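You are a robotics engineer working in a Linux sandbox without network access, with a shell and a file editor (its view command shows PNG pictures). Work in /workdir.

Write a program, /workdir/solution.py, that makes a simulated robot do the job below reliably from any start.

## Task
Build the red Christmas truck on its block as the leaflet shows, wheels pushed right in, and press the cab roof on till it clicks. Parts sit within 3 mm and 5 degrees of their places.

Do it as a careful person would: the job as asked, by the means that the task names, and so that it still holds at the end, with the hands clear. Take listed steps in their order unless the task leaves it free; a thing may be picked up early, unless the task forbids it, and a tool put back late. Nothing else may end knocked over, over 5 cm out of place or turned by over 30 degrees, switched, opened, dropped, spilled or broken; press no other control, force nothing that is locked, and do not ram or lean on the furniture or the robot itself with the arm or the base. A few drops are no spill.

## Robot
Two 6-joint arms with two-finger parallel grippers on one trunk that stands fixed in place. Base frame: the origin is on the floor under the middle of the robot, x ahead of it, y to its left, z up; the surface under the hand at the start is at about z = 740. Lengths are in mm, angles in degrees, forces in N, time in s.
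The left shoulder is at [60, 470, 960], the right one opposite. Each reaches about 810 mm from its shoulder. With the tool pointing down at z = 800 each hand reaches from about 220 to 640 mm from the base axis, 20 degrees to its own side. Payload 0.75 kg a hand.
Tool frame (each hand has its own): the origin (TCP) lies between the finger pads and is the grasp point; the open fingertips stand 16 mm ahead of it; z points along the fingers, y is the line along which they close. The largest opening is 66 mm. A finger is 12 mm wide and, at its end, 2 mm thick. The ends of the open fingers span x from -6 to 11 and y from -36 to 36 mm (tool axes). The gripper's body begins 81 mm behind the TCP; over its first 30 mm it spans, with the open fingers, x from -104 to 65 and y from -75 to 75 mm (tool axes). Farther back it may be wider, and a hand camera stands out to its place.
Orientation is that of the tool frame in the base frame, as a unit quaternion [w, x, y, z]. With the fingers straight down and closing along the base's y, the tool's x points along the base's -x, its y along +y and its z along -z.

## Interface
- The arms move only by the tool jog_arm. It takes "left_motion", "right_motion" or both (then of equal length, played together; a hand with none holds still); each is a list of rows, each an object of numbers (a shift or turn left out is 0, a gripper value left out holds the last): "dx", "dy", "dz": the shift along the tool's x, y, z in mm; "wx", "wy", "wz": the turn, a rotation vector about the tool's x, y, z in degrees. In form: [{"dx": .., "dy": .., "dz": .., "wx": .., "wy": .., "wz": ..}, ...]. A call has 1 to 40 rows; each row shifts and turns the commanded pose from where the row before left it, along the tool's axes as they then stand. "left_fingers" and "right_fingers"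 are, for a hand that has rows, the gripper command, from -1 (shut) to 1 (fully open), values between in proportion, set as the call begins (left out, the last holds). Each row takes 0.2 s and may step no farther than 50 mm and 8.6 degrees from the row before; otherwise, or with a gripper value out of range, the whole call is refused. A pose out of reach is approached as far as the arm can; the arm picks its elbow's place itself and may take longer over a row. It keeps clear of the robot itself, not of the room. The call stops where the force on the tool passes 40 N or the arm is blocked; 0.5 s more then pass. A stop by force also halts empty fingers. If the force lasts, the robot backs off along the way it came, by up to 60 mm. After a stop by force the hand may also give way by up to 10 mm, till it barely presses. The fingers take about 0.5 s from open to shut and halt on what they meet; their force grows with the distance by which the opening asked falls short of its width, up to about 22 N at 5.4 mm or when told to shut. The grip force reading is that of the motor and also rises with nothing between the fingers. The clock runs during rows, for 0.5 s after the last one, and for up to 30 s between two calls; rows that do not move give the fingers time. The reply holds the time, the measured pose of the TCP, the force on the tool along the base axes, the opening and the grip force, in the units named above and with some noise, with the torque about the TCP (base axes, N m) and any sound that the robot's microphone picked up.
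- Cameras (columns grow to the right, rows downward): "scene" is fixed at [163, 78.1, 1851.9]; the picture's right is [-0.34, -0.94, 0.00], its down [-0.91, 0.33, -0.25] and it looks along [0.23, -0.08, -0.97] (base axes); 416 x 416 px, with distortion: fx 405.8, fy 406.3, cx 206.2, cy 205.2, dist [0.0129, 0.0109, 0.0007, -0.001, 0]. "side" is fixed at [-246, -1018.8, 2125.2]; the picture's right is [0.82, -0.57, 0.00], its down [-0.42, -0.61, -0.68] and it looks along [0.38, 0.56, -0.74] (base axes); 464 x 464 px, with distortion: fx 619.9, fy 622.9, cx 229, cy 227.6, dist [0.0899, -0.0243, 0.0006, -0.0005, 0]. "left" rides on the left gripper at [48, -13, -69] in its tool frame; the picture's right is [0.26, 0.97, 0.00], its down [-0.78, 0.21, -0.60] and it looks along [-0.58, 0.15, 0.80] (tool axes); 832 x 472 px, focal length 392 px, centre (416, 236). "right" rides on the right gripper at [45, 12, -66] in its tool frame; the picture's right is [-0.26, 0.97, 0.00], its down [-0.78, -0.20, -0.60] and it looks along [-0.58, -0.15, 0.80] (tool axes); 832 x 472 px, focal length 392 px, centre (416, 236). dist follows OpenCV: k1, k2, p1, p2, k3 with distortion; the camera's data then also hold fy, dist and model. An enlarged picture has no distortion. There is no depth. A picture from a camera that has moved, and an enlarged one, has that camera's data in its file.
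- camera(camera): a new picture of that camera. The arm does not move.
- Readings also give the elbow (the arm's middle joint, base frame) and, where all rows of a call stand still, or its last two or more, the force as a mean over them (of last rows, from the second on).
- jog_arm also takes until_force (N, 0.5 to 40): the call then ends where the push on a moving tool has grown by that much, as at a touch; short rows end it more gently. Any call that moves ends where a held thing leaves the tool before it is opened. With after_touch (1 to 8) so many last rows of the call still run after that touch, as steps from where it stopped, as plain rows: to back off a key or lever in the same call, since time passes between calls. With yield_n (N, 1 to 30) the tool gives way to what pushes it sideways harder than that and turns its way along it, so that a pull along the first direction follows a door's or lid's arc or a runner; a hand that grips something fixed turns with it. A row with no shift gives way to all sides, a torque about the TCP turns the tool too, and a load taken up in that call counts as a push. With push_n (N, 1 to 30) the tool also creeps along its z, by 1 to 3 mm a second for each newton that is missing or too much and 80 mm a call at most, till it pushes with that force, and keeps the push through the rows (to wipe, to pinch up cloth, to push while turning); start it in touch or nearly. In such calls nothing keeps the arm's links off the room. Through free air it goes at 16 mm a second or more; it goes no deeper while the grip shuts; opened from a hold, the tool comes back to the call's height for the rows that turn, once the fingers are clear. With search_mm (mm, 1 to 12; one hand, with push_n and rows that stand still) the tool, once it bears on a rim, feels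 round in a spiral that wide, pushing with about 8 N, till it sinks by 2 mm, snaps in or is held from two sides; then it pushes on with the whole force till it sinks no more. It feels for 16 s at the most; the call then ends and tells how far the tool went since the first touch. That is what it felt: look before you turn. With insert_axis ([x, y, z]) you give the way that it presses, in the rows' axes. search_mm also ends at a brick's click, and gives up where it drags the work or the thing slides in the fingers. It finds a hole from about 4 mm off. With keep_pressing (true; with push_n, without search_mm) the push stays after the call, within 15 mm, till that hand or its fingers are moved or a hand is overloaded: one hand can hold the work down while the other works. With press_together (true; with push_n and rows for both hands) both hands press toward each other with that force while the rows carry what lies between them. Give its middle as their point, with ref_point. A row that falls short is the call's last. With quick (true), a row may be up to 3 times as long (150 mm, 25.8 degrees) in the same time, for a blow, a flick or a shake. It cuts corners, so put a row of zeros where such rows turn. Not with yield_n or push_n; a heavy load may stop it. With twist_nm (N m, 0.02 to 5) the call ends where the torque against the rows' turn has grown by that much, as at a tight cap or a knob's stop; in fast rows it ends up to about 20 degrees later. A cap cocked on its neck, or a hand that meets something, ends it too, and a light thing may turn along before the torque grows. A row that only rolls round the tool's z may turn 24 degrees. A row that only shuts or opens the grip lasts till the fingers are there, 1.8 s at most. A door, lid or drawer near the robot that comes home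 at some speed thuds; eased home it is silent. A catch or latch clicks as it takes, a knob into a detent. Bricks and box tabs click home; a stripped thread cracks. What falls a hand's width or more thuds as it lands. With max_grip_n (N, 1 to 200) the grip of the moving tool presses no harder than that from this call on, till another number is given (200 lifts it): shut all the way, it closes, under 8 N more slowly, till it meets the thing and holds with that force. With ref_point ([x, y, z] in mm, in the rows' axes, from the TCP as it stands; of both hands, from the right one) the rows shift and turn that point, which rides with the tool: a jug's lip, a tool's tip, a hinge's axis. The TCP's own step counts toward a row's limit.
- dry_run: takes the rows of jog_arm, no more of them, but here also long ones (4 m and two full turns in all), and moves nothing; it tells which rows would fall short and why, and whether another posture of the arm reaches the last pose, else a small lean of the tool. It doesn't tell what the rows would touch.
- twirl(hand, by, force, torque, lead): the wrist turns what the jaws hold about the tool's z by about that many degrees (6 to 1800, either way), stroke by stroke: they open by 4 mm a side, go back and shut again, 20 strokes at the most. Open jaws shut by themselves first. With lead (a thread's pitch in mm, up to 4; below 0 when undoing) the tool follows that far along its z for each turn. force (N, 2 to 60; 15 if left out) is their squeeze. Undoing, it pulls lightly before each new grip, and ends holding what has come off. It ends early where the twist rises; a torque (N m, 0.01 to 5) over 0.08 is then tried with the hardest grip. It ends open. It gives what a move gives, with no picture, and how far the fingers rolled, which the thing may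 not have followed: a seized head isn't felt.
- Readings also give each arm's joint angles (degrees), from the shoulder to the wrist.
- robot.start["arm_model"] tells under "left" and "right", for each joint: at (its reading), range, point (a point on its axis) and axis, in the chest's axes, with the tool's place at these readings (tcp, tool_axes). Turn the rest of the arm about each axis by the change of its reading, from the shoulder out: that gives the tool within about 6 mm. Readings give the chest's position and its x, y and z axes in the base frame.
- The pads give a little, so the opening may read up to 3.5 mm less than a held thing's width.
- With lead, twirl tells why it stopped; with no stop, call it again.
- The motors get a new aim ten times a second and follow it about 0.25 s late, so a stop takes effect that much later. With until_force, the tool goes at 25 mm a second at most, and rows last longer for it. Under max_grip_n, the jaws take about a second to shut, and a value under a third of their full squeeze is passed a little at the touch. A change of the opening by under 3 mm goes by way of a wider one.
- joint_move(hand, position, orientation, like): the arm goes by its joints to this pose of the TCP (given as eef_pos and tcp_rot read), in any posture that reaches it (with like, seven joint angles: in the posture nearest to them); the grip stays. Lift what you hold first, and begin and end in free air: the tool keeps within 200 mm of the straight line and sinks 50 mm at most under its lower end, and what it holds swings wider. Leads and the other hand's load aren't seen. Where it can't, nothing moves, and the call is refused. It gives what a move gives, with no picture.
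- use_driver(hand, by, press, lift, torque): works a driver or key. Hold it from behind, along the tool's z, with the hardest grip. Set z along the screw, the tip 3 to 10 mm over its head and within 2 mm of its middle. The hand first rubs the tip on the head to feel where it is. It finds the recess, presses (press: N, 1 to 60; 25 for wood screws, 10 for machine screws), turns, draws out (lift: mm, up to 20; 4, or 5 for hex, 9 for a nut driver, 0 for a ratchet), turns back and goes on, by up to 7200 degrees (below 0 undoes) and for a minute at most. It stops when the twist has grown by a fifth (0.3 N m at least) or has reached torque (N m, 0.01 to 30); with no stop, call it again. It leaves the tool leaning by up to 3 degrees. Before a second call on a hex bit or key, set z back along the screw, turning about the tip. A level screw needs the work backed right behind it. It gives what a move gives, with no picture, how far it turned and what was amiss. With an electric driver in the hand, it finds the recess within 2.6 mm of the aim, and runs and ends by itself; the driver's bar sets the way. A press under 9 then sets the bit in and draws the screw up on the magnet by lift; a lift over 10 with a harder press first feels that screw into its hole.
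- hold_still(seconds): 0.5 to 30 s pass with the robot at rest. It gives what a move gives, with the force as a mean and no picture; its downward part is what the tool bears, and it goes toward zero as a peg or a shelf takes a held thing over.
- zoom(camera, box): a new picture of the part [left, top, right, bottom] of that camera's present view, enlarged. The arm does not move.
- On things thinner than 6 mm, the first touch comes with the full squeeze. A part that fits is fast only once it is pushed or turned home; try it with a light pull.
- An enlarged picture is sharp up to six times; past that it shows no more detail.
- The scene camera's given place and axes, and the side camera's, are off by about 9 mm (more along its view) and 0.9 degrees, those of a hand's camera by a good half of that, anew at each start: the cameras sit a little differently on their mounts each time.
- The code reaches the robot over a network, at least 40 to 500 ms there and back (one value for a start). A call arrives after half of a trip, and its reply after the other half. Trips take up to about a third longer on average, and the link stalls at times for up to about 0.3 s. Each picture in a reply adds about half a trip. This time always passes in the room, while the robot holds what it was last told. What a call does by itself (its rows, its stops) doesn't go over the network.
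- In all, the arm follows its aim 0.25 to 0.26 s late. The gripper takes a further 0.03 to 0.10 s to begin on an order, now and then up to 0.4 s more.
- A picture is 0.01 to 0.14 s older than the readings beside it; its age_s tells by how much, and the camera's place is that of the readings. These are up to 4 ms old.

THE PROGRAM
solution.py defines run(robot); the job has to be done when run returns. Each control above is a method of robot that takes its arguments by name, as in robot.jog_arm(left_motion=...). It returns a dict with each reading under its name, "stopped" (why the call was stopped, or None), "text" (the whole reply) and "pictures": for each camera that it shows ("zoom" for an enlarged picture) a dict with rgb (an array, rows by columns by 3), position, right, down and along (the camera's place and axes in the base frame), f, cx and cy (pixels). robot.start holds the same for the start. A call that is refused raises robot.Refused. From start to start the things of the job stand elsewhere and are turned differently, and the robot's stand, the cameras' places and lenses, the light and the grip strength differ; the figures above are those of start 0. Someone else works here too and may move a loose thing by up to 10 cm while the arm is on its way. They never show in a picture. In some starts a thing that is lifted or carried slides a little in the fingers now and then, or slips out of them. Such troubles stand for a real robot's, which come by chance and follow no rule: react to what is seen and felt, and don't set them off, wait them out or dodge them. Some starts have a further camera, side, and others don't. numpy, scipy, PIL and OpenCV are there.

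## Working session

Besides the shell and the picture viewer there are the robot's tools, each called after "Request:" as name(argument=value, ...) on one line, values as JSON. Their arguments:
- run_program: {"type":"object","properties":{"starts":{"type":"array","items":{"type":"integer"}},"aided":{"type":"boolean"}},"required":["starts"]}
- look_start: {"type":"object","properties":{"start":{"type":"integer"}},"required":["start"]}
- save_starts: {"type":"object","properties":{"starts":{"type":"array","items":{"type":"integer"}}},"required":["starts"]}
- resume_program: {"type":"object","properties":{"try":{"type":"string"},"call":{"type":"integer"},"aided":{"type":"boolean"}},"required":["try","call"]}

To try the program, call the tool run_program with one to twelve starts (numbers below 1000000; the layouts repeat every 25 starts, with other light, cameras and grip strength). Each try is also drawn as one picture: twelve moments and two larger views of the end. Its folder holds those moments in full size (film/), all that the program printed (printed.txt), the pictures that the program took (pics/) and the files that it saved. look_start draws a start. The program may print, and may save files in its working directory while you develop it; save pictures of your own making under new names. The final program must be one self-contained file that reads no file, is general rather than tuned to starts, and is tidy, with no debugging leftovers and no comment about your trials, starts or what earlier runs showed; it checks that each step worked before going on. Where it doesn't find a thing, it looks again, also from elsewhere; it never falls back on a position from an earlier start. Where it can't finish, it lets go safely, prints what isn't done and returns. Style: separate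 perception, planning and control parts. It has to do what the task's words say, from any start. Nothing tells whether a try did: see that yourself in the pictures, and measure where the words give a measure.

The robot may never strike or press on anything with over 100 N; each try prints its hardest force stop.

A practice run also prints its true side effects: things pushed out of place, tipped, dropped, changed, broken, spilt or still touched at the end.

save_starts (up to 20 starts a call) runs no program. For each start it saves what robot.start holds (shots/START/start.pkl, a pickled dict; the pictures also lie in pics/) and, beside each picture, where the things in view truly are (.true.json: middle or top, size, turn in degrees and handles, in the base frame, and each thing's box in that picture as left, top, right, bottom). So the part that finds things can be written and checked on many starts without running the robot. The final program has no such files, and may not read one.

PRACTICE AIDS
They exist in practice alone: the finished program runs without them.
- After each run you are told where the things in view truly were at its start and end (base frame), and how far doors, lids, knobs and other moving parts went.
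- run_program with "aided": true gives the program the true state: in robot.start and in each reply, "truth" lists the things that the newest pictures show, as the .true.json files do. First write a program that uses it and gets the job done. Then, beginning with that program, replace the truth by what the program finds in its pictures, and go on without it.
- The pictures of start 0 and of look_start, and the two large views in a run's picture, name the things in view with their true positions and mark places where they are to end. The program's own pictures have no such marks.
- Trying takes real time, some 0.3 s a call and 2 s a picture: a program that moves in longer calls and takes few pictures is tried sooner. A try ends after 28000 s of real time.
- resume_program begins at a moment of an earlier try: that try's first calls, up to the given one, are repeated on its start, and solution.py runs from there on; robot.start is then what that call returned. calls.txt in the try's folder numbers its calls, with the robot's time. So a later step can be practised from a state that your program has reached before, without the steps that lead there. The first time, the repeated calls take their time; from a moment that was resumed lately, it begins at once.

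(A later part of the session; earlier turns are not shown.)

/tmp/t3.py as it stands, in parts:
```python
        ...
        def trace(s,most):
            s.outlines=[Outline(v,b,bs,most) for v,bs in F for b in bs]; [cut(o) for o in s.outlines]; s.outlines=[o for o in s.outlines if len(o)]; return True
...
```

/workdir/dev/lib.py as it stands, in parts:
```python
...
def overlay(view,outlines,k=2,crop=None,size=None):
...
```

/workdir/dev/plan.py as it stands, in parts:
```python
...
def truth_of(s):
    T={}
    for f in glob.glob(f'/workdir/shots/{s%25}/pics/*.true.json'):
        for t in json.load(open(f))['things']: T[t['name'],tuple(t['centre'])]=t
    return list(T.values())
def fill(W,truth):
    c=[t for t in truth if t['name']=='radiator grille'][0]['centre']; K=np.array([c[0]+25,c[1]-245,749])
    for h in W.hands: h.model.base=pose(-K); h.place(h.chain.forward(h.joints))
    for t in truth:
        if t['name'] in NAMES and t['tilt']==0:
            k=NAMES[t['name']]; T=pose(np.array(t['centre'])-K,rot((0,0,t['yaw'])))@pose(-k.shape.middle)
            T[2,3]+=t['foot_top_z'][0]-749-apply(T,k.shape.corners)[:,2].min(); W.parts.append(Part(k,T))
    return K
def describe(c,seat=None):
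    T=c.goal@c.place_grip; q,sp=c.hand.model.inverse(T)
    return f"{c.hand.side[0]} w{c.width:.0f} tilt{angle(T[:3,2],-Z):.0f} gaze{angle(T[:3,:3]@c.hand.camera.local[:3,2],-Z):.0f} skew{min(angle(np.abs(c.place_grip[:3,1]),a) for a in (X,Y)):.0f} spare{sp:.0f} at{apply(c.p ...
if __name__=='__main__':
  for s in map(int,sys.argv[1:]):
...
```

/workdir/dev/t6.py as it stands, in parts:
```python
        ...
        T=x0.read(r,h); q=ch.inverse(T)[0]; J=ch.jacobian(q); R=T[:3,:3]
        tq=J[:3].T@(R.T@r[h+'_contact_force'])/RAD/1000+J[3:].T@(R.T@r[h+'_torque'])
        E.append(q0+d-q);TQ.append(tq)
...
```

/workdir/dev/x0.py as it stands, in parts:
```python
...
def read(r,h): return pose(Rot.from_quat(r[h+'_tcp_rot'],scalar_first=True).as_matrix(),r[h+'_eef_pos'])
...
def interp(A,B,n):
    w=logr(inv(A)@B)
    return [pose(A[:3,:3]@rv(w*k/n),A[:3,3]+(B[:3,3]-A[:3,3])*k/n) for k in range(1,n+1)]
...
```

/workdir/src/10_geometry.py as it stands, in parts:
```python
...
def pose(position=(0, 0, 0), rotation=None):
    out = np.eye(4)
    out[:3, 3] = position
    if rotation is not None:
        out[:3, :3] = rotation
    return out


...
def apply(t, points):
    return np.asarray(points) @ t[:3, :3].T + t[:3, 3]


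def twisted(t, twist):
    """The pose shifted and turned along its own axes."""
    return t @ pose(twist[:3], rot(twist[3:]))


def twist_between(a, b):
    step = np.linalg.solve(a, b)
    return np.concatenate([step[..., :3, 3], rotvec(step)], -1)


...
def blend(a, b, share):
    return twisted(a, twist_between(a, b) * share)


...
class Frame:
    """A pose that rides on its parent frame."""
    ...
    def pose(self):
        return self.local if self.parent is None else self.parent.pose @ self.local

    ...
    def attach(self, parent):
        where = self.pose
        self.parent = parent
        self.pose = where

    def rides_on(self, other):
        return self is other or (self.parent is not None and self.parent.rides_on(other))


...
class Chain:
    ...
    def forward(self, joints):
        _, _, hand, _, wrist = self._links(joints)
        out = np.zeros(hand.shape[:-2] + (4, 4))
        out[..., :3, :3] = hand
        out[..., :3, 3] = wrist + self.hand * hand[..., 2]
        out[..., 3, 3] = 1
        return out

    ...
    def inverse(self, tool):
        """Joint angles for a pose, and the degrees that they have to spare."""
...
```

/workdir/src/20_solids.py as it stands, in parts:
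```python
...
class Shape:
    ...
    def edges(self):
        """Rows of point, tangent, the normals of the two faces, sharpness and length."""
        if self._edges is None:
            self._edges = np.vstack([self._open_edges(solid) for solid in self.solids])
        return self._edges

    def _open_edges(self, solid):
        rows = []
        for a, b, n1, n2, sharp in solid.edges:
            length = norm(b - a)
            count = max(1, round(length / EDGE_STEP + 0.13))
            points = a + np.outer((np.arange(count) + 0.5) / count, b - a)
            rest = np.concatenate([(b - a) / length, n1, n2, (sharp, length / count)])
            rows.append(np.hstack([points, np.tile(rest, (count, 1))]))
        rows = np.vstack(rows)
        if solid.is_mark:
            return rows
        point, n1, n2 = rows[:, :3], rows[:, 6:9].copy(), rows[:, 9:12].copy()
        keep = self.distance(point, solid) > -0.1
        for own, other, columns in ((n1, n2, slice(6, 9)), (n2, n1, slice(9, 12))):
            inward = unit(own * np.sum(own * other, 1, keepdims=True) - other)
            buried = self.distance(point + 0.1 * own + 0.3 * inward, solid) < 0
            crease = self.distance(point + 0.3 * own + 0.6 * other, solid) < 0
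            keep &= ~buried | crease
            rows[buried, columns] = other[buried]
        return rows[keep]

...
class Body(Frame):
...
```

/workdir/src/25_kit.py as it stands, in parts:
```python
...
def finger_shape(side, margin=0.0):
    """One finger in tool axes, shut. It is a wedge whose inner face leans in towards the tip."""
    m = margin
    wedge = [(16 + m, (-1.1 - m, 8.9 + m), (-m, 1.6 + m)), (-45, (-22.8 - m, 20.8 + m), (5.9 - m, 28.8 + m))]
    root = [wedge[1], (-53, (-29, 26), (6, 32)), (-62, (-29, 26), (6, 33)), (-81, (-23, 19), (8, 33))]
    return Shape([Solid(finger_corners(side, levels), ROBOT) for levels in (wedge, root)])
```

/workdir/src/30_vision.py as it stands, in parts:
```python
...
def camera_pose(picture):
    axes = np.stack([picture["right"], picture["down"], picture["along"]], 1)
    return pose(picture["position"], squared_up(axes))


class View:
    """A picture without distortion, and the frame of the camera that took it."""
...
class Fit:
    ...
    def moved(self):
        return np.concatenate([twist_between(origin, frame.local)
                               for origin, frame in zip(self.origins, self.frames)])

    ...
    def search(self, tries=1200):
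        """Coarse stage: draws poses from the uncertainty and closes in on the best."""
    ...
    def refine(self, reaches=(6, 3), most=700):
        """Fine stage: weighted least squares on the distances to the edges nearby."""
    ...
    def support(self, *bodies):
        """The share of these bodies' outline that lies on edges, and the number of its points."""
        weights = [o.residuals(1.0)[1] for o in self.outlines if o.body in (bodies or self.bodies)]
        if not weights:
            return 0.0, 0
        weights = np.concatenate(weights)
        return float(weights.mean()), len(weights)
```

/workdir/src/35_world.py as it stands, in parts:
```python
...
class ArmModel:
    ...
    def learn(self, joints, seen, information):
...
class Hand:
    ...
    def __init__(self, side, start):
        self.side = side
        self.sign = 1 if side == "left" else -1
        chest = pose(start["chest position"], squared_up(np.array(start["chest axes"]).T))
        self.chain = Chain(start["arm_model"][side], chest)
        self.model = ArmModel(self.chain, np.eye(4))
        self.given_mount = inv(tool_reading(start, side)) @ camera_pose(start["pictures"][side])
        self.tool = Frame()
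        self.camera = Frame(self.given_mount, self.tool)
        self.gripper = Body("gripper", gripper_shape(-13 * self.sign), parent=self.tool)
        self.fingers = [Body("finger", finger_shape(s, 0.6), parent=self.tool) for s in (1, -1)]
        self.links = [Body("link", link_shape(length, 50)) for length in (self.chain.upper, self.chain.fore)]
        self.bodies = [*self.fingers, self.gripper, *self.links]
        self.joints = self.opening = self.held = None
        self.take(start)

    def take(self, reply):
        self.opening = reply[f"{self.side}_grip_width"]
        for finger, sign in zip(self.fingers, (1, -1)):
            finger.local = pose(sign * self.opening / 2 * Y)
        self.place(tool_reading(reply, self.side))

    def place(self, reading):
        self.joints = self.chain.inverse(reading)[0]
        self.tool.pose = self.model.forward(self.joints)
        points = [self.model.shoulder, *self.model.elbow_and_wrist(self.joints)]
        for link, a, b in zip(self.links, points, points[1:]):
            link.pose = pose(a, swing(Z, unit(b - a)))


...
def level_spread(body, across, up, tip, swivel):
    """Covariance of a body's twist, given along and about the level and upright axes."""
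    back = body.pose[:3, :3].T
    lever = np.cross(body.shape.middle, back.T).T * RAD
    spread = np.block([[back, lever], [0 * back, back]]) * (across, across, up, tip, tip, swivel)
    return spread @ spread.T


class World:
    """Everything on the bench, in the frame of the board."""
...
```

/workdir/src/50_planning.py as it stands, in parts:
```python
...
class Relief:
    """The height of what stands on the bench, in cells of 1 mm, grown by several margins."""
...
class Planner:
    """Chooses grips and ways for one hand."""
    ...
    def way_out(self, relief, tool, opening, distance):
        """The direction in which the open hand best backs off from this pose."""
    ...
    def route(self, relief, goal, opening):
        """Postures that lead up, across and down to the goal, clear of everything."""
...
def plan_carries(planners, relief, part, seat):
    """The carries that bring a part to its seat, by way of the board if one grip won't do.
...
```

View /workdir/start0/pics/000_scene.png

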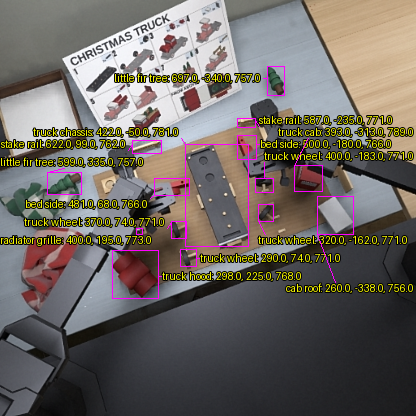

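```bash
cd /workdir && cat > src/60_control.py <<'EOF'


# ======================================================================================
# Control
# ======================================================================================

class Mishap(Exception):
    """A step went wrong; the message tells how."""


def sag_and_friction(chain, joints):
    """By how much each joint's command must lead it to bear the arm, and how much more to move it."""
    waist, shoulder, elbow = joints[:3] * RAD
    outward = chain.forward(joints)[:2, 2] @ (np.cos(waist), np.sin(waist))
    on_elbow = 3.38 * np.sin(shoulder + elbow) + 0.75 * outward
    on_shoulder = 5.85 * np.sin(shoulder) + on_elbow
    return (np.array([0, -0.166 * on_shoulder, -0.14 * on_elbow, 0, -0.05 - 0.35 * outward, 0]),
            np.array([0.12, 0.2 + 0.092 * abs(on_shoulder), 0.44, 0.12, 0.13, 0.12]))


class Arm:
    """Moves one hand so that its soft joints end up where they are wanted."""

    ROW = ("dx", "dy", "dz", "wx", "wy", "wz")
    GIVE = 1 / np.array([43, 265, 227, 78, 37, 10.4]) / RAD

    def __init__(self, robot, world, hand):
        self.robot, self.world, self.hand = robot, world, hand
        self.reply = robot.start
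        self.aim, self.aim_is_known = None, False
        self.extra_lead = np.zeros((2, 6))
        self.wanted = hand.joints

    def _lead(self, joints, sense):
        sag, friction = sag_and_friction(self.hand.chain, joints)
        falling, rising = self.extra_lead
        return sag + sense * friction + (rising + falling) / 2 + sense * (rising - falling) / 2

    def _take(self, reply):
        self.reply = reply
        for hand in self.world.hands:
            hand.take(reply)
        if reply["stopped"]:
            self.aim_is_known, self.wanted = False, self.hand.joints
            raise Mishap(f"the {self.hand.side} arm was stopped: {reply['stopped']}")

    def _anchor(self):
        """Rows are relative, so the robot's commanded pose is first set to a known one."""
        hand = self.hand
        self.aim = hand.chain.forward(hand.joints + self._lead(hand.joints, 0))
        quaternion = np.roll(Rotation.from_matrix(self.aim[:3, :3]).as_quat(), 1)
        try:
            reply = self.robot.joint_move(hand=hand.side, position=self.aim[:3, 3].tolist(),
                                          orientation=quaternion.tolist(),
                                          like=list(self.reply[f"{hand.side}_joint angles"]))
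            self.aim_is_known = not reply["stopped"]
        except self.robot.Refused:
            pass

    def _rows(self, commands):
        for target in self.hand.chain.forward(np.array(commands)):
            distance, turning = gap(self.aim, target)
            for left in range(int(max(distance / 46, turning / 8.3)) + 1, 0, -1):
                twist = twist_between(self.aim, target) / left
                twist = np.r_[twist[:3].round(1), twist[3:].round(2)]
                self.aim = twisted(self.aim, twist)
                yield dict(zip(self.ROW, twist.tolist()))

    def _jog(self, rows, opening=None, **options):
        side = self.hand.side
        if opening is not None:
            options[f"{side}_fingers"] = float(np.clip(2 * opening / WIDEST - 1, -1, 1))
        for first in range(0, len(rows), 40):
            self._take(self.robot.jog_arm(**{f"{side}_motion": rows[first:first + 40]}, **options))

    def follow(self, postures, opening=None, free=True, start=None, extra=0):
        """Runs through these joint readings, one to a row. A free move refines the leads."""
        if not self.aim_is_known:
            self._anchor()
        start = self.hand.joints if start is None else start
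        steps = np.diff(np.vstack([start, postures]), axis=0)
        senses = np.clip(steps / 0.02, -1, 1)
        commands = [joints + self._lead(joints, sense) + extra for joints, sense in zip(postures, senses)]
        self.wanted = postures[-1]
        commands += [commands[-1], self.wanted + self._lead(self.wanted, 0.4 * senses[-1]) + extra]
        self._jog(list(self._rows(commands)), opening)
        if free:
            miss = np.clip(self.wanted - self.hand.joints, -0.5, 0.5)
            share = np.clip(0.5 + 0.25 * np.outer((-1, 1), senses[-1]), 0, 1) * np.abs(senses[-1])
            self.extra_lead = np.clip(self.extra_lead + share * miss, -1, 1)

    def travel(self, route, opening=None):
        """Follows a planned route at a brisk pace that eases off at both ends."""
        fine = np.vstack([np.linspace(a, b, int(np.abs(b - a).max()) + 2)
                          for a, b in zip(route, route[1:])])
        tools = self.hand.chain.forward(fine)
        twists = twist_between(tools[:-1], tools[1:])
        run = np.r_[0, np.cumsum(np.maximum(norm(twists[:, :3], axis=1) / 34, norm(twists[:, 3:], axis=1) / 7))]
        pace = np.ones(int(run[-1]) + 3)
        pace[[0, -1]] = 0.4
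        marks = np.cumsum(pace) * run[-1] / pace.sum()
        self.follow(np.stack([np.interp(marks, run, column) for column in fine.T], 1), opening)

    def postures(self, tools):
        joints, spare = self.hand.model.inverse(np.asarray(tools))
        if np.min(spare) < -1:
            raise Mishap(f"the {self.hand.side} arm can't reach")
        return joints

    def line(self, goal, step=10, opening=None, free=True):
        """Moves the tool straight to a pose."""
        here = self.hand.tool.pose
        distance, turning = gap(here, goal)
        count = int(max(distance / step, turning / (0.5 * step))) + 1
        self.follow(self.postures([blend(here, goal, (k + 1) / count) for k in range(count)]), opening, free)

    def land(self, goal, way, points, within):
        """Takes short run-ups along `way` until these points of the tool are in line with their goals."""
        joints, back = self.postures([goal, pose(-3 * way) @ goal])
        run_up = np.where(joints > back, 1, -1) * np.maximum(np.abs(joints - back), (0.15, 0.15, 0.15, 0.3, 0.3, 0.5))
        for attempt in range(7):
            miss = apply(self.hand.tool.pose, points) - apply(goal, points)
            if attempt and norm(np.cross(miss, way), axis=1).max() < within * (1 + 0.15 * attempt):
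                break
            self.follow([joints - run_up, joints - 1.2 * run_up, joints - run_up / 2, joints])
        return attempt, miss

    def set_fingers(self, opening, rows=3, **options):
        self._jog([{"dx": 0.0}] * rows, opening, **options)

    def lead_for(self, force, point):
        """The extra lead with which a point of the tool pushes with this force."""
        force = force @ self.hand.tool.pose[:3, :3]
        jacobian = self.hand.chain.jacobian(self.hand.joints)
        return self.GIVE * (force @ jacobian[:3] / RAD + np.cross(point, force) @ jacobian[3:]) / 1000
EOF
cat > src/42_eyes.py <<'EOF'


class Eyes:
    """Keeps the world up to date from the pictures of the hands' cameras."""

    def __init__(self, robot, world):
        self.robot, self.world = robot, world

    def find_mount(self, hand, picture):
        """Finds how the camera sits on the hand, from where the fingers show in its picture."""
        tool = Frame()
        camera = Frame(hand.given_mount, tool)
        fingers = [Body("finger", finger_shape(side), pose(side * hand.opening / 2 * Y)) for side in (1, -1)]
        for finger in fingers:
            finger.shape.keep_edges(finger.shape.edges[:, 2] > -35)
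        Fit([View(picture, camera)], fingers, fingers, {tool: (4, 3, 5, 0.3, 0.3, 0.3)}).search().refine((10, 6, 3, 3))
        hand.camera.local = camera.pose

    def look(self, hand, subjects):
        """Takes a picture, and fits the hand and the subjects, each within its given uncertainty."""
        world, model = self.world, hand.model
        picture = self.robot.camera(camera=hand.side)["pictures"][hand.side]
        model.trim = np.eye(4)
        hand.place(camera_pose(picture) @ inv(hand.given_mount))
        views, scenery = [View(picture, hand.camera)], world.scenery
        marks = [body for body in (world.board, world.chassis, *world.parts)
                 if body not in subjects and body is not hand.held]
        spread = 2 * model.uncertainty(hand.joints)
        free = {hand.tool: spread, world.chassis: CHASSIS_AT_REST, **subjects}
        fit = Fit(views, [], scenery, free)
        if np.trace(spread[3:, 3:]) > 0.5:
            Fit(views, marks, scenery, {hand.tool: spread}).search(5000)
            Fit(views, marks, scenery, {hand.tool: (3, 3, 3, 1, 1, 1)}).search().refine()
        for body, uncertainty in subjects.items():
            riders = [other for other in world.things if other.rides_on(body)]
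            Fit(views, riders, scenery, {body: uncertainty}).search(600)
        fit.bodies = [body for body in world.things if body is world.board or any(map(body.rides_on, free))]
        fit.refine((6, 3, 3))
        information = np.linalg.inv(fit.covariance[:6, :6]) - np.linalg.inv(spread)
        model.learn(hand.joints, hand.tool.pose, information)
        return fit


CHASSIS_AT_REST = (0.4, 0.4, 0.05, 0.05, 0.03, 0.2)
CHASSIS_NUDGED = (1.2, 1.2, 0.1, 0.1, 0.05, 1.5)
EOF
python - <<'EOF'
import re
p='/workdir/src/20_solids.py'; s=open(p).read()
s=s.replace('''    def _open_edges(self, solid):''','''    def keep_edges(self, which):
        self._edges = self.edges[which]

    def _open_edges(self, solid):''')
open(p,'w').write(s)
EOF
cat > dev/e1.py <<'EOF'
# experiment harness: true start poses, plain pick and insert with much logging
exec(open('/workdir/dev/plan.py').read().split("if __name__")[0])
def grip_spread(part,shift,lean,other):
    # twist about the pads, in the part's own frame
    T=inv(part.local)@pose(PAD); R=T[:3,:3]; lever=np.cross(T[:3,3],R.T).T*RAD
    S=np.block([[R,lever],[0*R,R]])*(shift,shift,shift,other,lean,other); return S@S.T
class Lab:
    def __init__(s,robot,layout):
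        s.robot=robot; s.W=W=World(robot.start); s.K=fill(W,truth_of(layout)); s.eyes=Eyes(robot,W)
        s.PL={h:Planner(h) for h in W.hands}; s.arms={h:Arm(robot,W,h) for h in W.hands}; s.n=0; s.active=None
        for h in W.hands: s.eyes.find_mount(h,robot.start['pictures'][h.side])
        for h in W.hands: s.look(h,{},'start')
        for h in W.hands: s.park(h)
        s.toured=set()
    def say(s,*a): print(f"{max(x.reply['time'] for x in s.arms.values()):6.1f}",*a,flush=True)
    def look(s,h,sub,tag):
        f=s.eyes.look(h,sub); s.n+=1
        cv2.imwrite(f'L{s.n:03}_{tag.replace(" ","_")}.jpg',overlay(f.views[0],f.outlines,1)[...,::-1])
        m=f.moved().reshape(-1,6)
        s.say(f'L{s.n} {tag} tool{m[0]} b{f.support(s.W.board,s.W.chassis)[0]:.2f}',*[f'{b.name}{m[f.frames.index(b)]} {f.support(b)[0]:.2f}' for b in sub])
        return f
    def relief(s,*but): return Relief([b for b in s.W.things if b not in but])
    def radial(s,h,p,tilt=0,roll=0):
        d=np.subtract(p,h.model.shoulder); return pose(p,rot(np.arctan2(d[1],d[0])/RAD*Z)@rot((180-tilt)*Y)@rot(roll*Z))
    def go(s,h,T,opening=None):
        a=s.arms[h]; a.travel(s.PL[h].route(s.relief(h.held),a.postures(T),max(h.opening,opening or 0)),opening)
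    def park(s,h): s.go(h,s.radial(h,h.model.shoulder+(270,150*h.sign,40)))
    def use(s,h):
        if s.active not in (None,h): s.park(s.active)
        s.active=h
        if h not in s.toured:
            s.toured.add(h)
            for x,y,z,t,r in ((-60,90,190,0,0),(-110,20,150,5,70),(-10,-10,150,15,180),(-20,70,150,35,-170),(-100,130,150,10,-70),(0,120,150,25,0)):
                s.go(h,s.radial(h,(x,y*h.sign,z),t,np.clip(r,-165,165)*h.sign)); s.look(h,{},'tour')
    def pick(s,c,p):
        h=c.hand; a=s.arms[h]; s.use(h); op=min(c.width+PICK_PLAY,WIDEST); R=s.relief(p)
        way=c.planner.way_out(R,p.pose@c.pick_grip,op,55)
        s.go(h,pose(55*way)@p.pose@c.pick_grip,op)
        s.look(h,{p:level_spread(p,2,1,2,3)},'pre '+p.name)
        a.line(pose(22*way)@p.pose@c.pick_grip)
        s.look(h,{p:level_spread(p,1,.7,1,1)},'near '+p.name)
        T=p.pose@c.pick_grip; a.line(T,6); s.say('at grip',twist_between(T,h.tool.pose))
        if gap(T,h.tool.pose)[0]>1: a.line(T); s.say('at grip',twist_between(T,h.tool.pose))
        a.set_fingers(0,4,max_grip_n=6); w=h.opening; a.set_fingers(0,2,max_grip_n=200)
        s.say('shut',w,h.opening,c.width,a.reply[h.side+'_grasp_force'],twist_between(T,h.tool.pose))
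        p.attach(h.tool); p.local=p.local@c.pick_grip@inv(c.place_grip); h.held=p
        a.line(pose(35*Z)@h.tool.pose,8)
        s.look(h,{p:grip_spread(p,1.5,4,2)},'lift '+p.name)
    def hover(s,c,p,seat):
        h=c.hand; a=s.arms[h]; at=lambda d:pose(-seat.way*d)@seat.pose@inv(p.local)
        host={seat.on.part:level_spread(seat.on.part,.5,.1,.1,.5)} if seat.on else {}
        s.go(h,pose(18*Z-6*seat.way)@at(seat.depth+4))
        s.look(h,{p:grip_spread(p,.7,2,1),**host},'over '+p.name)
        a.line(at(seat.depth+4),6)
        s.look(h,{p:grip_spread(p,.5,1,.7),**host},'hover '+p.name)
        return at
    def off(s,p,seat):
        t=twist_between(seat.pose,p.pose); return t
    def insert(s,c,p,seat):
        h=c.hand; a=s.arms[h]; at=s.hover(c,p,seat); pts=apply(p.local,[(0,22,0)] if p.kind is WHEEL else [(0,0,0)])
        s.say('land',*a.land(at(seat.depth+3),seat.way,pts,.3))
        for d0,d1 in ((seat.depth+3,seat.depth-4),(seat.depth-4,-2)):
            a.follow(a.postures([at(d) for d in np.linspace(d0,d1,6)[1:]]),free=False,start=a.wanted)
            s.say('in',d1,s.off(p,seat),a.reply[h.side+'_contact_force'],s.sound(a))
        s.look(h,{p:grip_spread(p,1,3,1.5),s.W.chassis:CHASSIS_NUDGED},'in '+p.name); s.say('seen',s.off(p,seat))
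        return at
    def sound(s,a): return [l for l in a.reply['text'].split('\n') if any(w in l.lower() for w in('sound','click','hear','thud','micro'))]
    def press(s,h,p,seat,forces):
        a=s.arms[h]; q=h.joints
        for F in forces:
            a.follow([q,q],free=False,start=q,extra=a.lead_for(F*seat.way,p.local[:3,3]))
            s.say('press',F,s.off(p,seat),a.reply[h.side+'_contact_force'],h.opening,s.sound(a))
    def release(s,c,p,seat):
        h=c.hand; a=s.arms[h]; a.follow([h.joints],free=False); op=min(c.width+RELEASE_PLAY,WIDEST)
        p.attach(s.W.chassis if seat else None); h.held=None; a.set_fingers(op); p.seat=seat
        way=c.planner.way_out(s.relief(),h.tool.pose,op,45); a.line(pose(45*way)@h.tool.pose,8)
        s.look(h,{s.W.chassis:CHASSIS_NUDGED,p:level_spread(p,1.5,3,2,2)},'done '+p.name)
        if seat:
            seat.part=p; s.say('RESULT',seat.name,s.off(p,seat))
            for o in s.W.seats:
                if o.on is seat: o.local,o.parent=inv(seat.local)@o.local,p
    def lay(s,c,p):
        h=c.hand; a=s.arms[h]; s.go(h,pose(25*Z)@c.goal@inv(p.local)); s.look(h,{p:grip_spread(p,.7,2,1)},'lay'); a.line(c.goal@inv(p.local),5,free=False); s.release(c,p,None)
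    def do(s,seat,after=None):
        c=[p for p in s.W.parts if p.kind is seat.kind and p.seat is None]
        p=min(c,key=lambda p:norm(p.middle-seat.pose[:3,3]*(1,4,1)))
        while 1:
            cost,cs=plan_carries(list(s.PL.values()),s.relief(p),p,seat)
            s.say('==',seat.name,round(cost,1),' | '.join(describe(c,seat if c is cs[-1] else None) for c in cs or []))
            if not cs: return
            c=cs[0]; s.pick(c,p)
            if len(cs)==1: break
            s.lay(c,p)
        s.insert(c,p,seat)
        if after: after(c,p,seat)
        s.release(c,p,seat)
def layout_of(robot):
    import os; return int(os.getcwd().split('start')[-1])%25
EOF
cat > solution.py <<'EOF'
exec(open('/workdir/dev/e1.py').read())
def run(robot):
    L=Lab(robot,layout_of(robot))
    def after(c,p,seat):
        if p.kind in (WHEEL,ROOF):
            L.press(c.hand,p,seat,(5,10,15,20,25))
            L.look(c.hand,{p:grip_spread(p,1,3,1.5),L.W.chassis:CHASSIS_NUDGED},'pressed'); L.say('seen',L.off(p,seat))
    for k in (0,1,4,6): L.do(L.W.seats[k],after)
EOF
```

```text
(no output)
```

Request:
run_program(starts=[1], aided=true)

```text
start 1: the program crashed; ended at 144 s after 77 calls; force stops 0; side effects: truck chassis is still touched; picture: runs/013_start1/film.png
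truly, at the start (base frame, mm): truck wheel middle [312.0, 100.0, 771.0], turned 89.0 degrees; truck wheel middle [427.0, 83.0, 771.0], turned 114.0 degrees; bed side middle [546.0, 68.0, 766.0], turned -58.0 degrees; stake rail middle [525.0, 145.0, 775.0], turned 0.0 degrees; little fir tree middle [642.0, 243.0, 790.0], turned 95.0 degrees; truck wheel middle [290.0, -174.0, 771.0], turned 0.0 degrees; truck wheel middle [397.0, -195.0, 771.0], turned 116.0 degrees; bed side middle [500.0, -180.0, 766.0], turned 0.0 degrees; stake rail middle [597.0, -372.0, 762.0], turned 167.0 degrees; little fir tree middle [469.0, -296.0, 799.0], turned -169.0 degrees; truck hood middle [294.0, 203.0, 768.0], turned -164.0 degrees; truck cab middle [380.0, -290.0, 789.0], turned 0.0 degrees; radiator grille middle [400.0, 195.0, 773.0], turned 0.0 degrees; tailgate middle [470.0, 210.0, 773.0], turned 0.0 degrees; cab roof middle [290.0, -335.0, 756.0], turned -91.0 degrees; truck chassis middle [422.0, -50.0, 781.0], turned 0.0 degrees
truly, at the end (base frame, mm): truck wheel middle [333.0, -37.0, 777.0], turned 180.0 degrees; truck wheel middle [411.0, 60.0, 772.0], turned 116.0 degrees; bed side middle [532.0, 44.0, 766.0], turned -56.0 degrees; stake rail middle [508.0, 121.0, 775.0], turned 2.0 degrees; little fir tree middle [642.0, 243.0, 790.0], turned 95.0 degrees; truck wheel middle [282.0, -205.0, 772.0], turned 2.0 degrees; truck wheel middle [395.0, -230.0, 772.0], turned 117.0 degrees; bed side middle [493.0, -204.0, 766.0], turned 2.0 degrees; stake rail middle [597.0, -399.0, 746.0], turned -176.0 degrees; little fir tree middle [465.0, -321.0, 799.0], turned -167.0 degrees; truck hood middle [277.0, 172.0, 768.0], turned -163.0 degrees; truck cab middle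 [376.0, -318.0, 789.0], turned 2.0 degrees; radiator grille middle [383.0, 167.0, 773.0], turned 2.0 degrees; tailgate middle [452.0, 184.0, 773.0], turned 2.0 degrees; cab roof middle [287.0, -365.0, 756.0], turned -89.0 degrees; truck chassis middle [411.0, -78.0, 782.0], turned -1.0 degrees
L18 near wheel tool[-1.57  0.95 -1.   -0.04 -0.26  0.04] b0.22 wheel[ 0.52 -0.47  0.03  0.01 -0.   -0.07] 0.09
 106.1 at grip [-0.14 -0.43  0.74  0.03  0.03  0.06]
 111.8 shut 0.0 0.0 46 0.0 [ 0.45 -0.03  0.73 -0.14  0.22  0.04]
 113.9 L19 lift wheel tool[-1.64 -0.21 -0.23  0.   -0.29  0.22] b0.14 wheel[ 0.77  0.97 -0.27  0.56  0.31 -0.33] 0.15
 118.7 L20 over wheel tool[ 0.11  0.15 -0.32 -0.03 -0.08 -0.03] b0.08 wheel[-0.17  0.75 -0.21 -0.63 -0.02  0.34] 0.06
 120.8 L21 hover wheel tool[-0.04 -0.03 -0.4  -0.03 -0.1  -0.01] b0.07 wheel[ 0.08  0.29 -0.09 -0.14  0.02 -0.06] 0.05
 134.4 land 6 [[-0.73  0.62 -1.59]]
 136.4 in 18 [  1.19 -18.12   0.71   0.06   0.14  -0.07] [-9.6, 9.9, 0.7] []
 138.5 in -2 [ 0.39  2.57  0.49 -0.17 -0.04 -0.07] [-9.1, 9.7, 1.1] []
 138.5 L22 in wheel tool[ 0.62  0.33  0.82  0.02  0.22 -0.06] b0.06 wheel[-0.41 -0.    0.2   0.07 -0.04  0.06] 0.10 chassis[ 0.22 -0.52 -0.   -0.    0.    0.16] 0.04
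 138.5 seen [ 1.31  3.69 -0.45  0.27 -0.1  -0.12]
 140.3 press 5 [12.3  19.17 -0.59  1.35  0.66 -1.49] [16.2, -15.2, -2.4] 0.0 []
 141.7 press 10 [13.65 23.07  0.53  1.8   1.   -1.94] [5.1, 5.2, -3.2] 0.0 []
 143.2 press 15 [12.23 25.06  1.97  2.13  1.67 -2.1 ] [12.5, 5.1, -1.7] 0.0 []
Traceback (most recent call last):
  File "solution.py", line 8, in run
    for k in (0,1,4,6): L.do(L.W.seats[k],after)
                        ~~~~^^^^^^^^^^^^^^^^^^^^
  File "<string>", line 95, in do
  File "solution.py", line 6, in after
    L.press(c.hand,p,seat,(5,10,15,20,25))
    ~~~~~~~^^^^^^^^^^^^^^^^^^^^^^^^^^^^^^^
  File "<string>", line 71, in press
  File "/workdir/src/60_control.py", line 86, in follow
    self._jog(list(self._rows(commands)), opening)
    ~~~~~~~~~^^^^^^^^^^^^^^^^^^^^^^^^^^^^^^^^^^^^^
  File "/workdir/src/60_control.py", line 74, in _jog
    self._take(self.robot.jog_arm(**{f"{side}_motion": rows[first:first + 40]}, **options))
    ~~~~~~~~~~^^^^^^^^^^^^^^^^^^^^^^^^^^^^^^^^^^^^^^^^^^^^^^^^^^^^^^^^^^^^^^^^^^^^^^^^^^^^^
  File "/workdir/src/60_control.py", line 45, in _take
    raise Mishap(f"the {self.hand.side} arm was stopped: {reply['stopped']}")
<run_path>.Mishap: the left arm was stopped: stopped in row 3 (left hand): the arm was blocked (hand on something outside); the commanded pose is now the measured one
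```

```bash
cd /workdir && head -38 runs/013_start1/printed.txt | cut -c1-200; sed -n 15,50p runs/013_start1/calls.txt | cut -c1-110
```

```text
   0.0 L1 start tool[-4.43  6.65  2.08 -3.96 -0.44 -2.1 ] b0.75
   0.0 L2 start tool[-0.25 -2.02 -0.32  0.06  1.08  2.77] b0.78
  12.7 == front left wheel 5.2 l w46 tilt10 gaze27 skew0 spare27 at[ 0. -6. -3.] short6
  18.3 L3 tour tool[ 1.78 -2.17 -1.61  0.16  0.47 -0.09] b0.76
  23.0 L4 tour tool[-0.69  0.31  0.04  0.28 -0.35 -0.1 ] b0.81
  27.8 L5 tour tool[-0.65 -1.44 -0.09 -0.3  -0.13 -0.08] b0.81
  39.9 L6 tour tool[ 0.53 -0.58 -0.54  0.    0.17  0.04] b0.80
  44.6 L7 tour tool[-0.18  0.81  0.34 -0.01 -0.02  0.02] b0.74
  48.5 L8 tour tool[ 0.07  0.46  0.05 -0.03 -0.1   0.11] b0.74
  52.6 L9 pre wheel tool[-0.55  0.06 -0.4  -0.14  0.03 -0.06] b0.74 wheel[ 0.07 -0.44 -0.47  0.14  0.19 -0.25] 0.69
  55.0 L10 near wheel tool[-0.42  0.33 -0.27 -0.12  0.09 -0.05] b0.70 wheel[-0.06 -0.04  0.02  0.07  0.    0.02] 0.72
  57.2 at grip [-0.07  0.62  0.3   0.07  0.15  0.3 ]
  60.5 shut 45.2 44.6 46 26.0 [ 1.05  0.33  0.98 -0.14  0.12  0.05]
  62.5 L11 lift wheel tool[ 0.01  0.01 -0.27 -0.05  0.05  0.03] b0.63 wheel[ 0.37  0.66 -0.1   0.35 -0.01  0.23] 0.80
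  68.1 L12 over wheel tool[-0.08 -0.02 -0.39 -0.09  0.02 -0.02] b0.80 wheel[ 0.06 -0.15 -0.24  0.23 -0.03 -0.18] 0.81
  70.3 L13 hover wheel tool[-0.17  0.06 -0.01 -0.11 -0.01 -0.01] b0.80 wheel[ 0.01  0.06  0.08 -0.02 -0.02  0.  ] 0.79
  79.9 land 5 [[-0.17  1.12  0.04]]
  81.9 in 18 [ -0.35 -17.7   -1.02   0.03   0.11   0.09] [1.1, -0.4, -0.9] []
  84.0 in -2 [-0.3  -0.16  0.24 -0.38 -0.38  0.26] [-6.1, 11.6, -0.6] []
  84.0 L14 in wheel tool[-0.4   0.32  0.26 -0.11 -0.06  0.15] b0.78 wheel[-0.06  0.    0.06 -0.36 -0.04 -0.07] 0.80 chassis[-0.61 -1.02  0.14  0.15  0.06  0.18] 0.76
  84.0 seen [-0.04 -0.71 -0.22 -0.62 -0.53 -0.12]
  85.8 press 5 [ 0.05 -0.27 -0.14 -0.56 -0.47  0.66] [-0.6, 7.9, -0.3] 44.6 []
  87.2 press 10 [ 0.07  1.63 -0.53 -0.21 -0.35  1.23] [-2.1, 18.2, -0.4] 44.6 []
  88.7 press 15 [ 5.63 15.4   1.71  1.81  0.94  1.13] [2.2, 14.2, -6.7] 44.6 []
  90.1 press 20 [ 9.33 23.24  4.32  2.98  1.25  0.97] [1.6, 17.1, -6.3] 44.6 []
  91.6 press 25 [12.72 30.55  6.15  4.    1.73  0.99] [9.3, 11.5, -5.5] 44.6 []
  91.6 L15 pressed tool[ 0.3   0.53 -0.3  -0.04 -0.   -0.02] b0.07 wheel[-0.23  0.37 -0.95 -6.3  -0.07  0.38] 0.77 chassis[ 0.31  0.07 -0.   -0.    0.   -1.26] 0.04
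  91.6 seen [14.29 34.39  5.81 -2.26  1.44  2.91]
  97.0 L16 done wheel tool[-0.86 -1.33  0.08  0.24 -0.14  0.03] b0.08 chassis[-0.84 -2.9   0.   -0.    0.   -1.29] 0.04 wheel[-2.63  0.26 -1.4   0.5  -0.07  0.27] 0.64
  97.0 RESULT front left wheel [10.73 32.05  4.25 -1.92  1.32  3.47]
  97.0 == rear left wheel 8.9 l w46 tilt18 gaze26 skew15 spare13 at[-1. -6. -3.] short6
 101.7 L17 pre wheel tool[-1.25  0.49 -0.75 -0.09 -0.35  0.01] b0.15 wheel[ 0.89  0.55  0.02  0.02 -0.01  0.94] 0.10
 103.9 L18 near wheel tool[-1.57  0.95 -1.   -0.04 -0.26  0.04] b0.22 wheel[ 0.52 -0.47  0.03  0.01 -0.   -0.07] 0.09
 106.1 at grip [-0.14 -0.43  0.74  0.03  0.03  0.06]
 111.8 shut 0.0 0.0 46 0.0 [ 0.45 -0.03  0.73 -0.14  0.22  0.04]
 113.9 L19 lift wheel tool[-1.64 -0.21 -0.23  0.   -0.29  0.22] b0.14 wheel[ 0.77  0.97 -0.27  0.56  0.31 -0.33] 0.15
 118.7 L20 over wheel tool[ 0.11  0.15 -0.32 -0.03 -0.08 -0.03] b0.08 wheel[-0.17  0.75 -0.21 -0.63 -0.02  0.34] 0.06
 120.8 L21 hover wheel tool[-0.04 -0.03 -0.4  -0.03 -0.1  -0.01] b0.07 wheel[ 0.08  0.29 -0.09 -0.14  0.02 -0.06] 0.05
15 40.0 s camera
16 44.6 s jog_arm
17 44.8 s camera
18 48.5 s jog_arm
19 48.6 s camera
20 52.6 s jog_arm
21 53.0 s camera
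22 55.0 s jog_arm
23 55.1 s camera
24 57.2 s jog_arm
25 59.4 s jog_arm
26 60.5 s jog_arm
27 62.5 s jog_arm
28 62.6 s camera
29 68.1 s jog_arm
30 68.3 s camera
31 70.3 s jog_arm
32 70.5 s camera
33 72.5 s jog_arm
34 74.4 s jog_arm
35 76.2 s jog_arm
36 78.0 s jog_arm
37 79.9 s jog_arm
38 81.9 s jog_arm
39 84.0 s jog_arm
40 84.1 s camera
41 85.8 s jog_arm
42 87.2 s jog_arm
43 88.7 s jog_arm
44 90.1 s jog_arm
45 91.6 s jog_arm
46 91.7 s camera
47 93.4 s jog_arm
48 94.7 s jog_arm
49 97.0 s jog_arm
50 97.1 s camera
```

View /workdir/runs/013_start1/film.png

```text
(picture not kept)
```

```bash
cd /workdir
cat > solution.py <<'EOF'
exec(open('/workdir/dev/e1.py').read())
def run(robot):
    L=Lab(robot,layout_of(robot))
    def after(c,p,seat):
        if p.kind is WHEEL: L.press(c.hand,p,seat,(4,7,-3,5) if seat is L.W.seats[0] else (5,))
        if p.kind is ROOF:
            L.press(c.hand,p,seat,(5,10,15,20,25)); print(L.arms[c.hand].reply['text'])
            L.look(c.hand,{p:grip_spread(p,1,3,1.5),L.W.chassis:CHASSIS_NUDGED},'pressed'); L.say('seen',L.off(p,seat))
    for seat in L.W.seats: L.do(seat,after)
    print('.\n'*30)
EOF
```

```text
(no output)
```

Request:
run_program(starts=[1], aided=true)

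```text
start 1: the program crashed; ended at 539 s after 281 calls; force stops 0; side effects: none; picture: runs/014_start1/film.png
truly, at the start (base frame, mm): truck wheel middle [312.0, 100.0, 771.0], turned 89.0 degrees; truck wheel middle [427.0, 83.0, 771.0], turned 114.0 degrees; bed side middle [546.0, 68.0, 766.0], turned -58.0 degrees; stake rail middle [525.0, 145.0, 775.0], turned 0.0 degrees; little fir tree middle [642.0, 243.0, 790.0], turned 95.0 degrees; truck wheel middle [290.0, -174.0, 771.0], turned 0.0 degrees; truck wheel middle [397.0, -195.0, 771.0], turned 116.0 degrees; bed side middle [500.0, -180.0, 766.0], turned 0.0 degrees; stake rail middle [597.0, -372.0, 762.0], turned 167.0 degrees; little fir tree middle [469.0, -296.0, 799.0], turned -169.0 degrees; truck hood middle [294.0, 203.0, 768.0], turned -164.0 degrees; truck cab middle [380.0, -290.0, 789.0], turned 0.0 degrees; radiator grille middle [400.0, 195.0, 773.0], turned 0.0 degrees; tailgate middle [470.0, 210.0, 773.0], turned 0.0 degrees; cab roof middle [290.0, -335.0, 756.0], turned -91.0 degrees; truck chassis middle [422.0, -50.0, 781.0], turned 0.0 degrees
truly, at the end (base frame, mm): truck wheel middle [344.0, -11.0, 775.0], turned 179.0 degrees; truck wheel middle [498.0, -9.0, 775.0], turned -179.0 degrees; bed side middle [547.0, 68.0, 766.0], turned -58.0 degrees; stake rail middle [526.0, 146.0, 775.0], turned 0.0 degrees; little fir tree middle [642.0, 243.0, 790.0], turned 95.0 degrees; truck wheel middle [500.0, -107.0, 773.0], turned 1.0 degrees; truck wheel middle [345.0, -106.0, 773.0], turned 1.0 degrees; bed side middle [501.0, -179.0, 766.0], turned 0.0 degrees; stake rail middle [597.0, -372.0, 762.0], turned 167.0 degrees; little fir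 tree middle [470.0, -295.0, 799.0], turned -169.0 degrees; truck hood middle [345.0, -50.0, 804.0], turned 1.0 degrees; truck cab middle [409.0, -49.0, 825.0], turned 1.0 degrees; radiator grille middle [401.0, 200.0, 773.0], turned 0.0 degrees; tailgate middle [471.0, 211.0, 773.0], turned 0.0 degrees; cab roof middle [409.0, -49.0, 864.0], turned 1.0 degrees; red napkin middle [376.0, 425.0, 756.0], its own corners [[355.0, 524.0, 741.0], [283.0, 417.0, 745.0], [344.0, 330.0, 769.0], [477.0, 463.0, 741.0]], 35% lying open
 -0.04 -0.06  0.11] b0.71 chassis[ 0.19  0.16 -0.06  0.12 -0.03  0.17] 0.56 grille[-0.54 -2.55 -2.6  -1.48 -2.14  2.2 ] 0.22
 472.0 RESULT grille [-1.37 -3.7  34.62 -0.75 -2.86 -0.16]
 472.0 == left bed side 14.8 l w14 tilt25 gaze14 skew0 spare20 at[ 0.  0. 29.] | l w14 tilt21 gaze20 skew5 spare11 at[ 0.  0. 29.] short0
 485.2 L72 pre bed side tool[ 0.76  0.94  0.11  0.02  0.06 -0.07] b0.67 bed side[ 0.16  0.01 -0.48  0.11  0.14  0.28] 0.71
 487.9 L73 near bed side tool[ 0.31  0.63  0.21  0.12  0.16 -0.09] b0.67 bed side[-0.12 -0.04  0.01 -0.31  0.03  0.09] 0.63
 490.7 at grip [  4.17   0.09 -18.68   0.28  -0.89  -0.22]
 492.2 at grip [  5.52  -3.92 -18.9    0.48  -0.59  -0.44]
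 495.9 shut 0.0 0.0 13.8 22.0 [  5.85  -4.09 -18.61   0.56  -0.36  -0.36]
 498.0 L74 lift bed side tool[ 0.35  0.54  0.39  0.06  0.02 -0.12] b0.69 bed side[ 5.   -1.02  1.23 -0.55 -4.18  0.15] 0.20
 510.8 L75 lay tool[-0.15  0.55 -0.01  0.08 -0.08  0.08] b0.76 bed side[ 0.15  0.45 -0.07  0.17 -0.12  0.17] 0.02
 519.2 L76 done bed side tool[ 0.03  0.43  0.16 -0.01 -0.07 -0.01] b0.72 chassis[-0.24  1.43 -0.01 -0.04 -0.   -0.32] 0.55 bed side[ 0.13  0.47 -0.23 -0.3  -0.03 -0.48] 0.01
 519.2 == left bed side 5.9 l w14 tilt16 gaze24 skew5 spare8 at[ 0.  0. 29.] short0
 526.4 L77 pre bed side tool[ 0.43 -0.4  -0.16  0.1   0.06  0.02] b0.74 bed side[-0.01 -0.89 -0.04  0.05  0.16  0.18] 0.04
 529.0 L78 near bed side tool[ 0.61 -0.32 -0.13  0.08  0.11  0.03] b0.72 bed side[-0.03  0.48 -0.01  0.04  0.01  0.12] 0.02
 531.8 at grip [ 11.56   8.12 -16.41  -1.14   1.17  -0.11]
 533.4 at grip [ 10.31   5.89 -18.13  -0.65   0.93   0.52]
 537.1 shut 0.0 0.0 13.8 0.0 [  9.69   6.23 -17.75  -0.61   0.71   0.29]
 539.1 L79 lift bed side tool[ 0.27 -0.23  0.01  0.07  0.08  0.04] b0.74 bed side[-1.74 -0.93 -0.22 -0.12  1.4  -1.09] 0.05
Traceback (most recent call last):
  File "solution.py", line 9, in run
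    for seat in L.W.seats: L.do(seat,after)
                           ~~~~^^^^^^^^^^^^
  File "<string>", line 94, in do
  File "<string>", line 60, in insert
  File "<string>", line 52, in hover
  File "<string>", line 26, in go
  File "/workdir/src/60_control.py", line 107, in postures
    raise Mishap(f"the {self.hand.side} arm can't reach")
<run_path>.Mishap: the left arm can't reach
```

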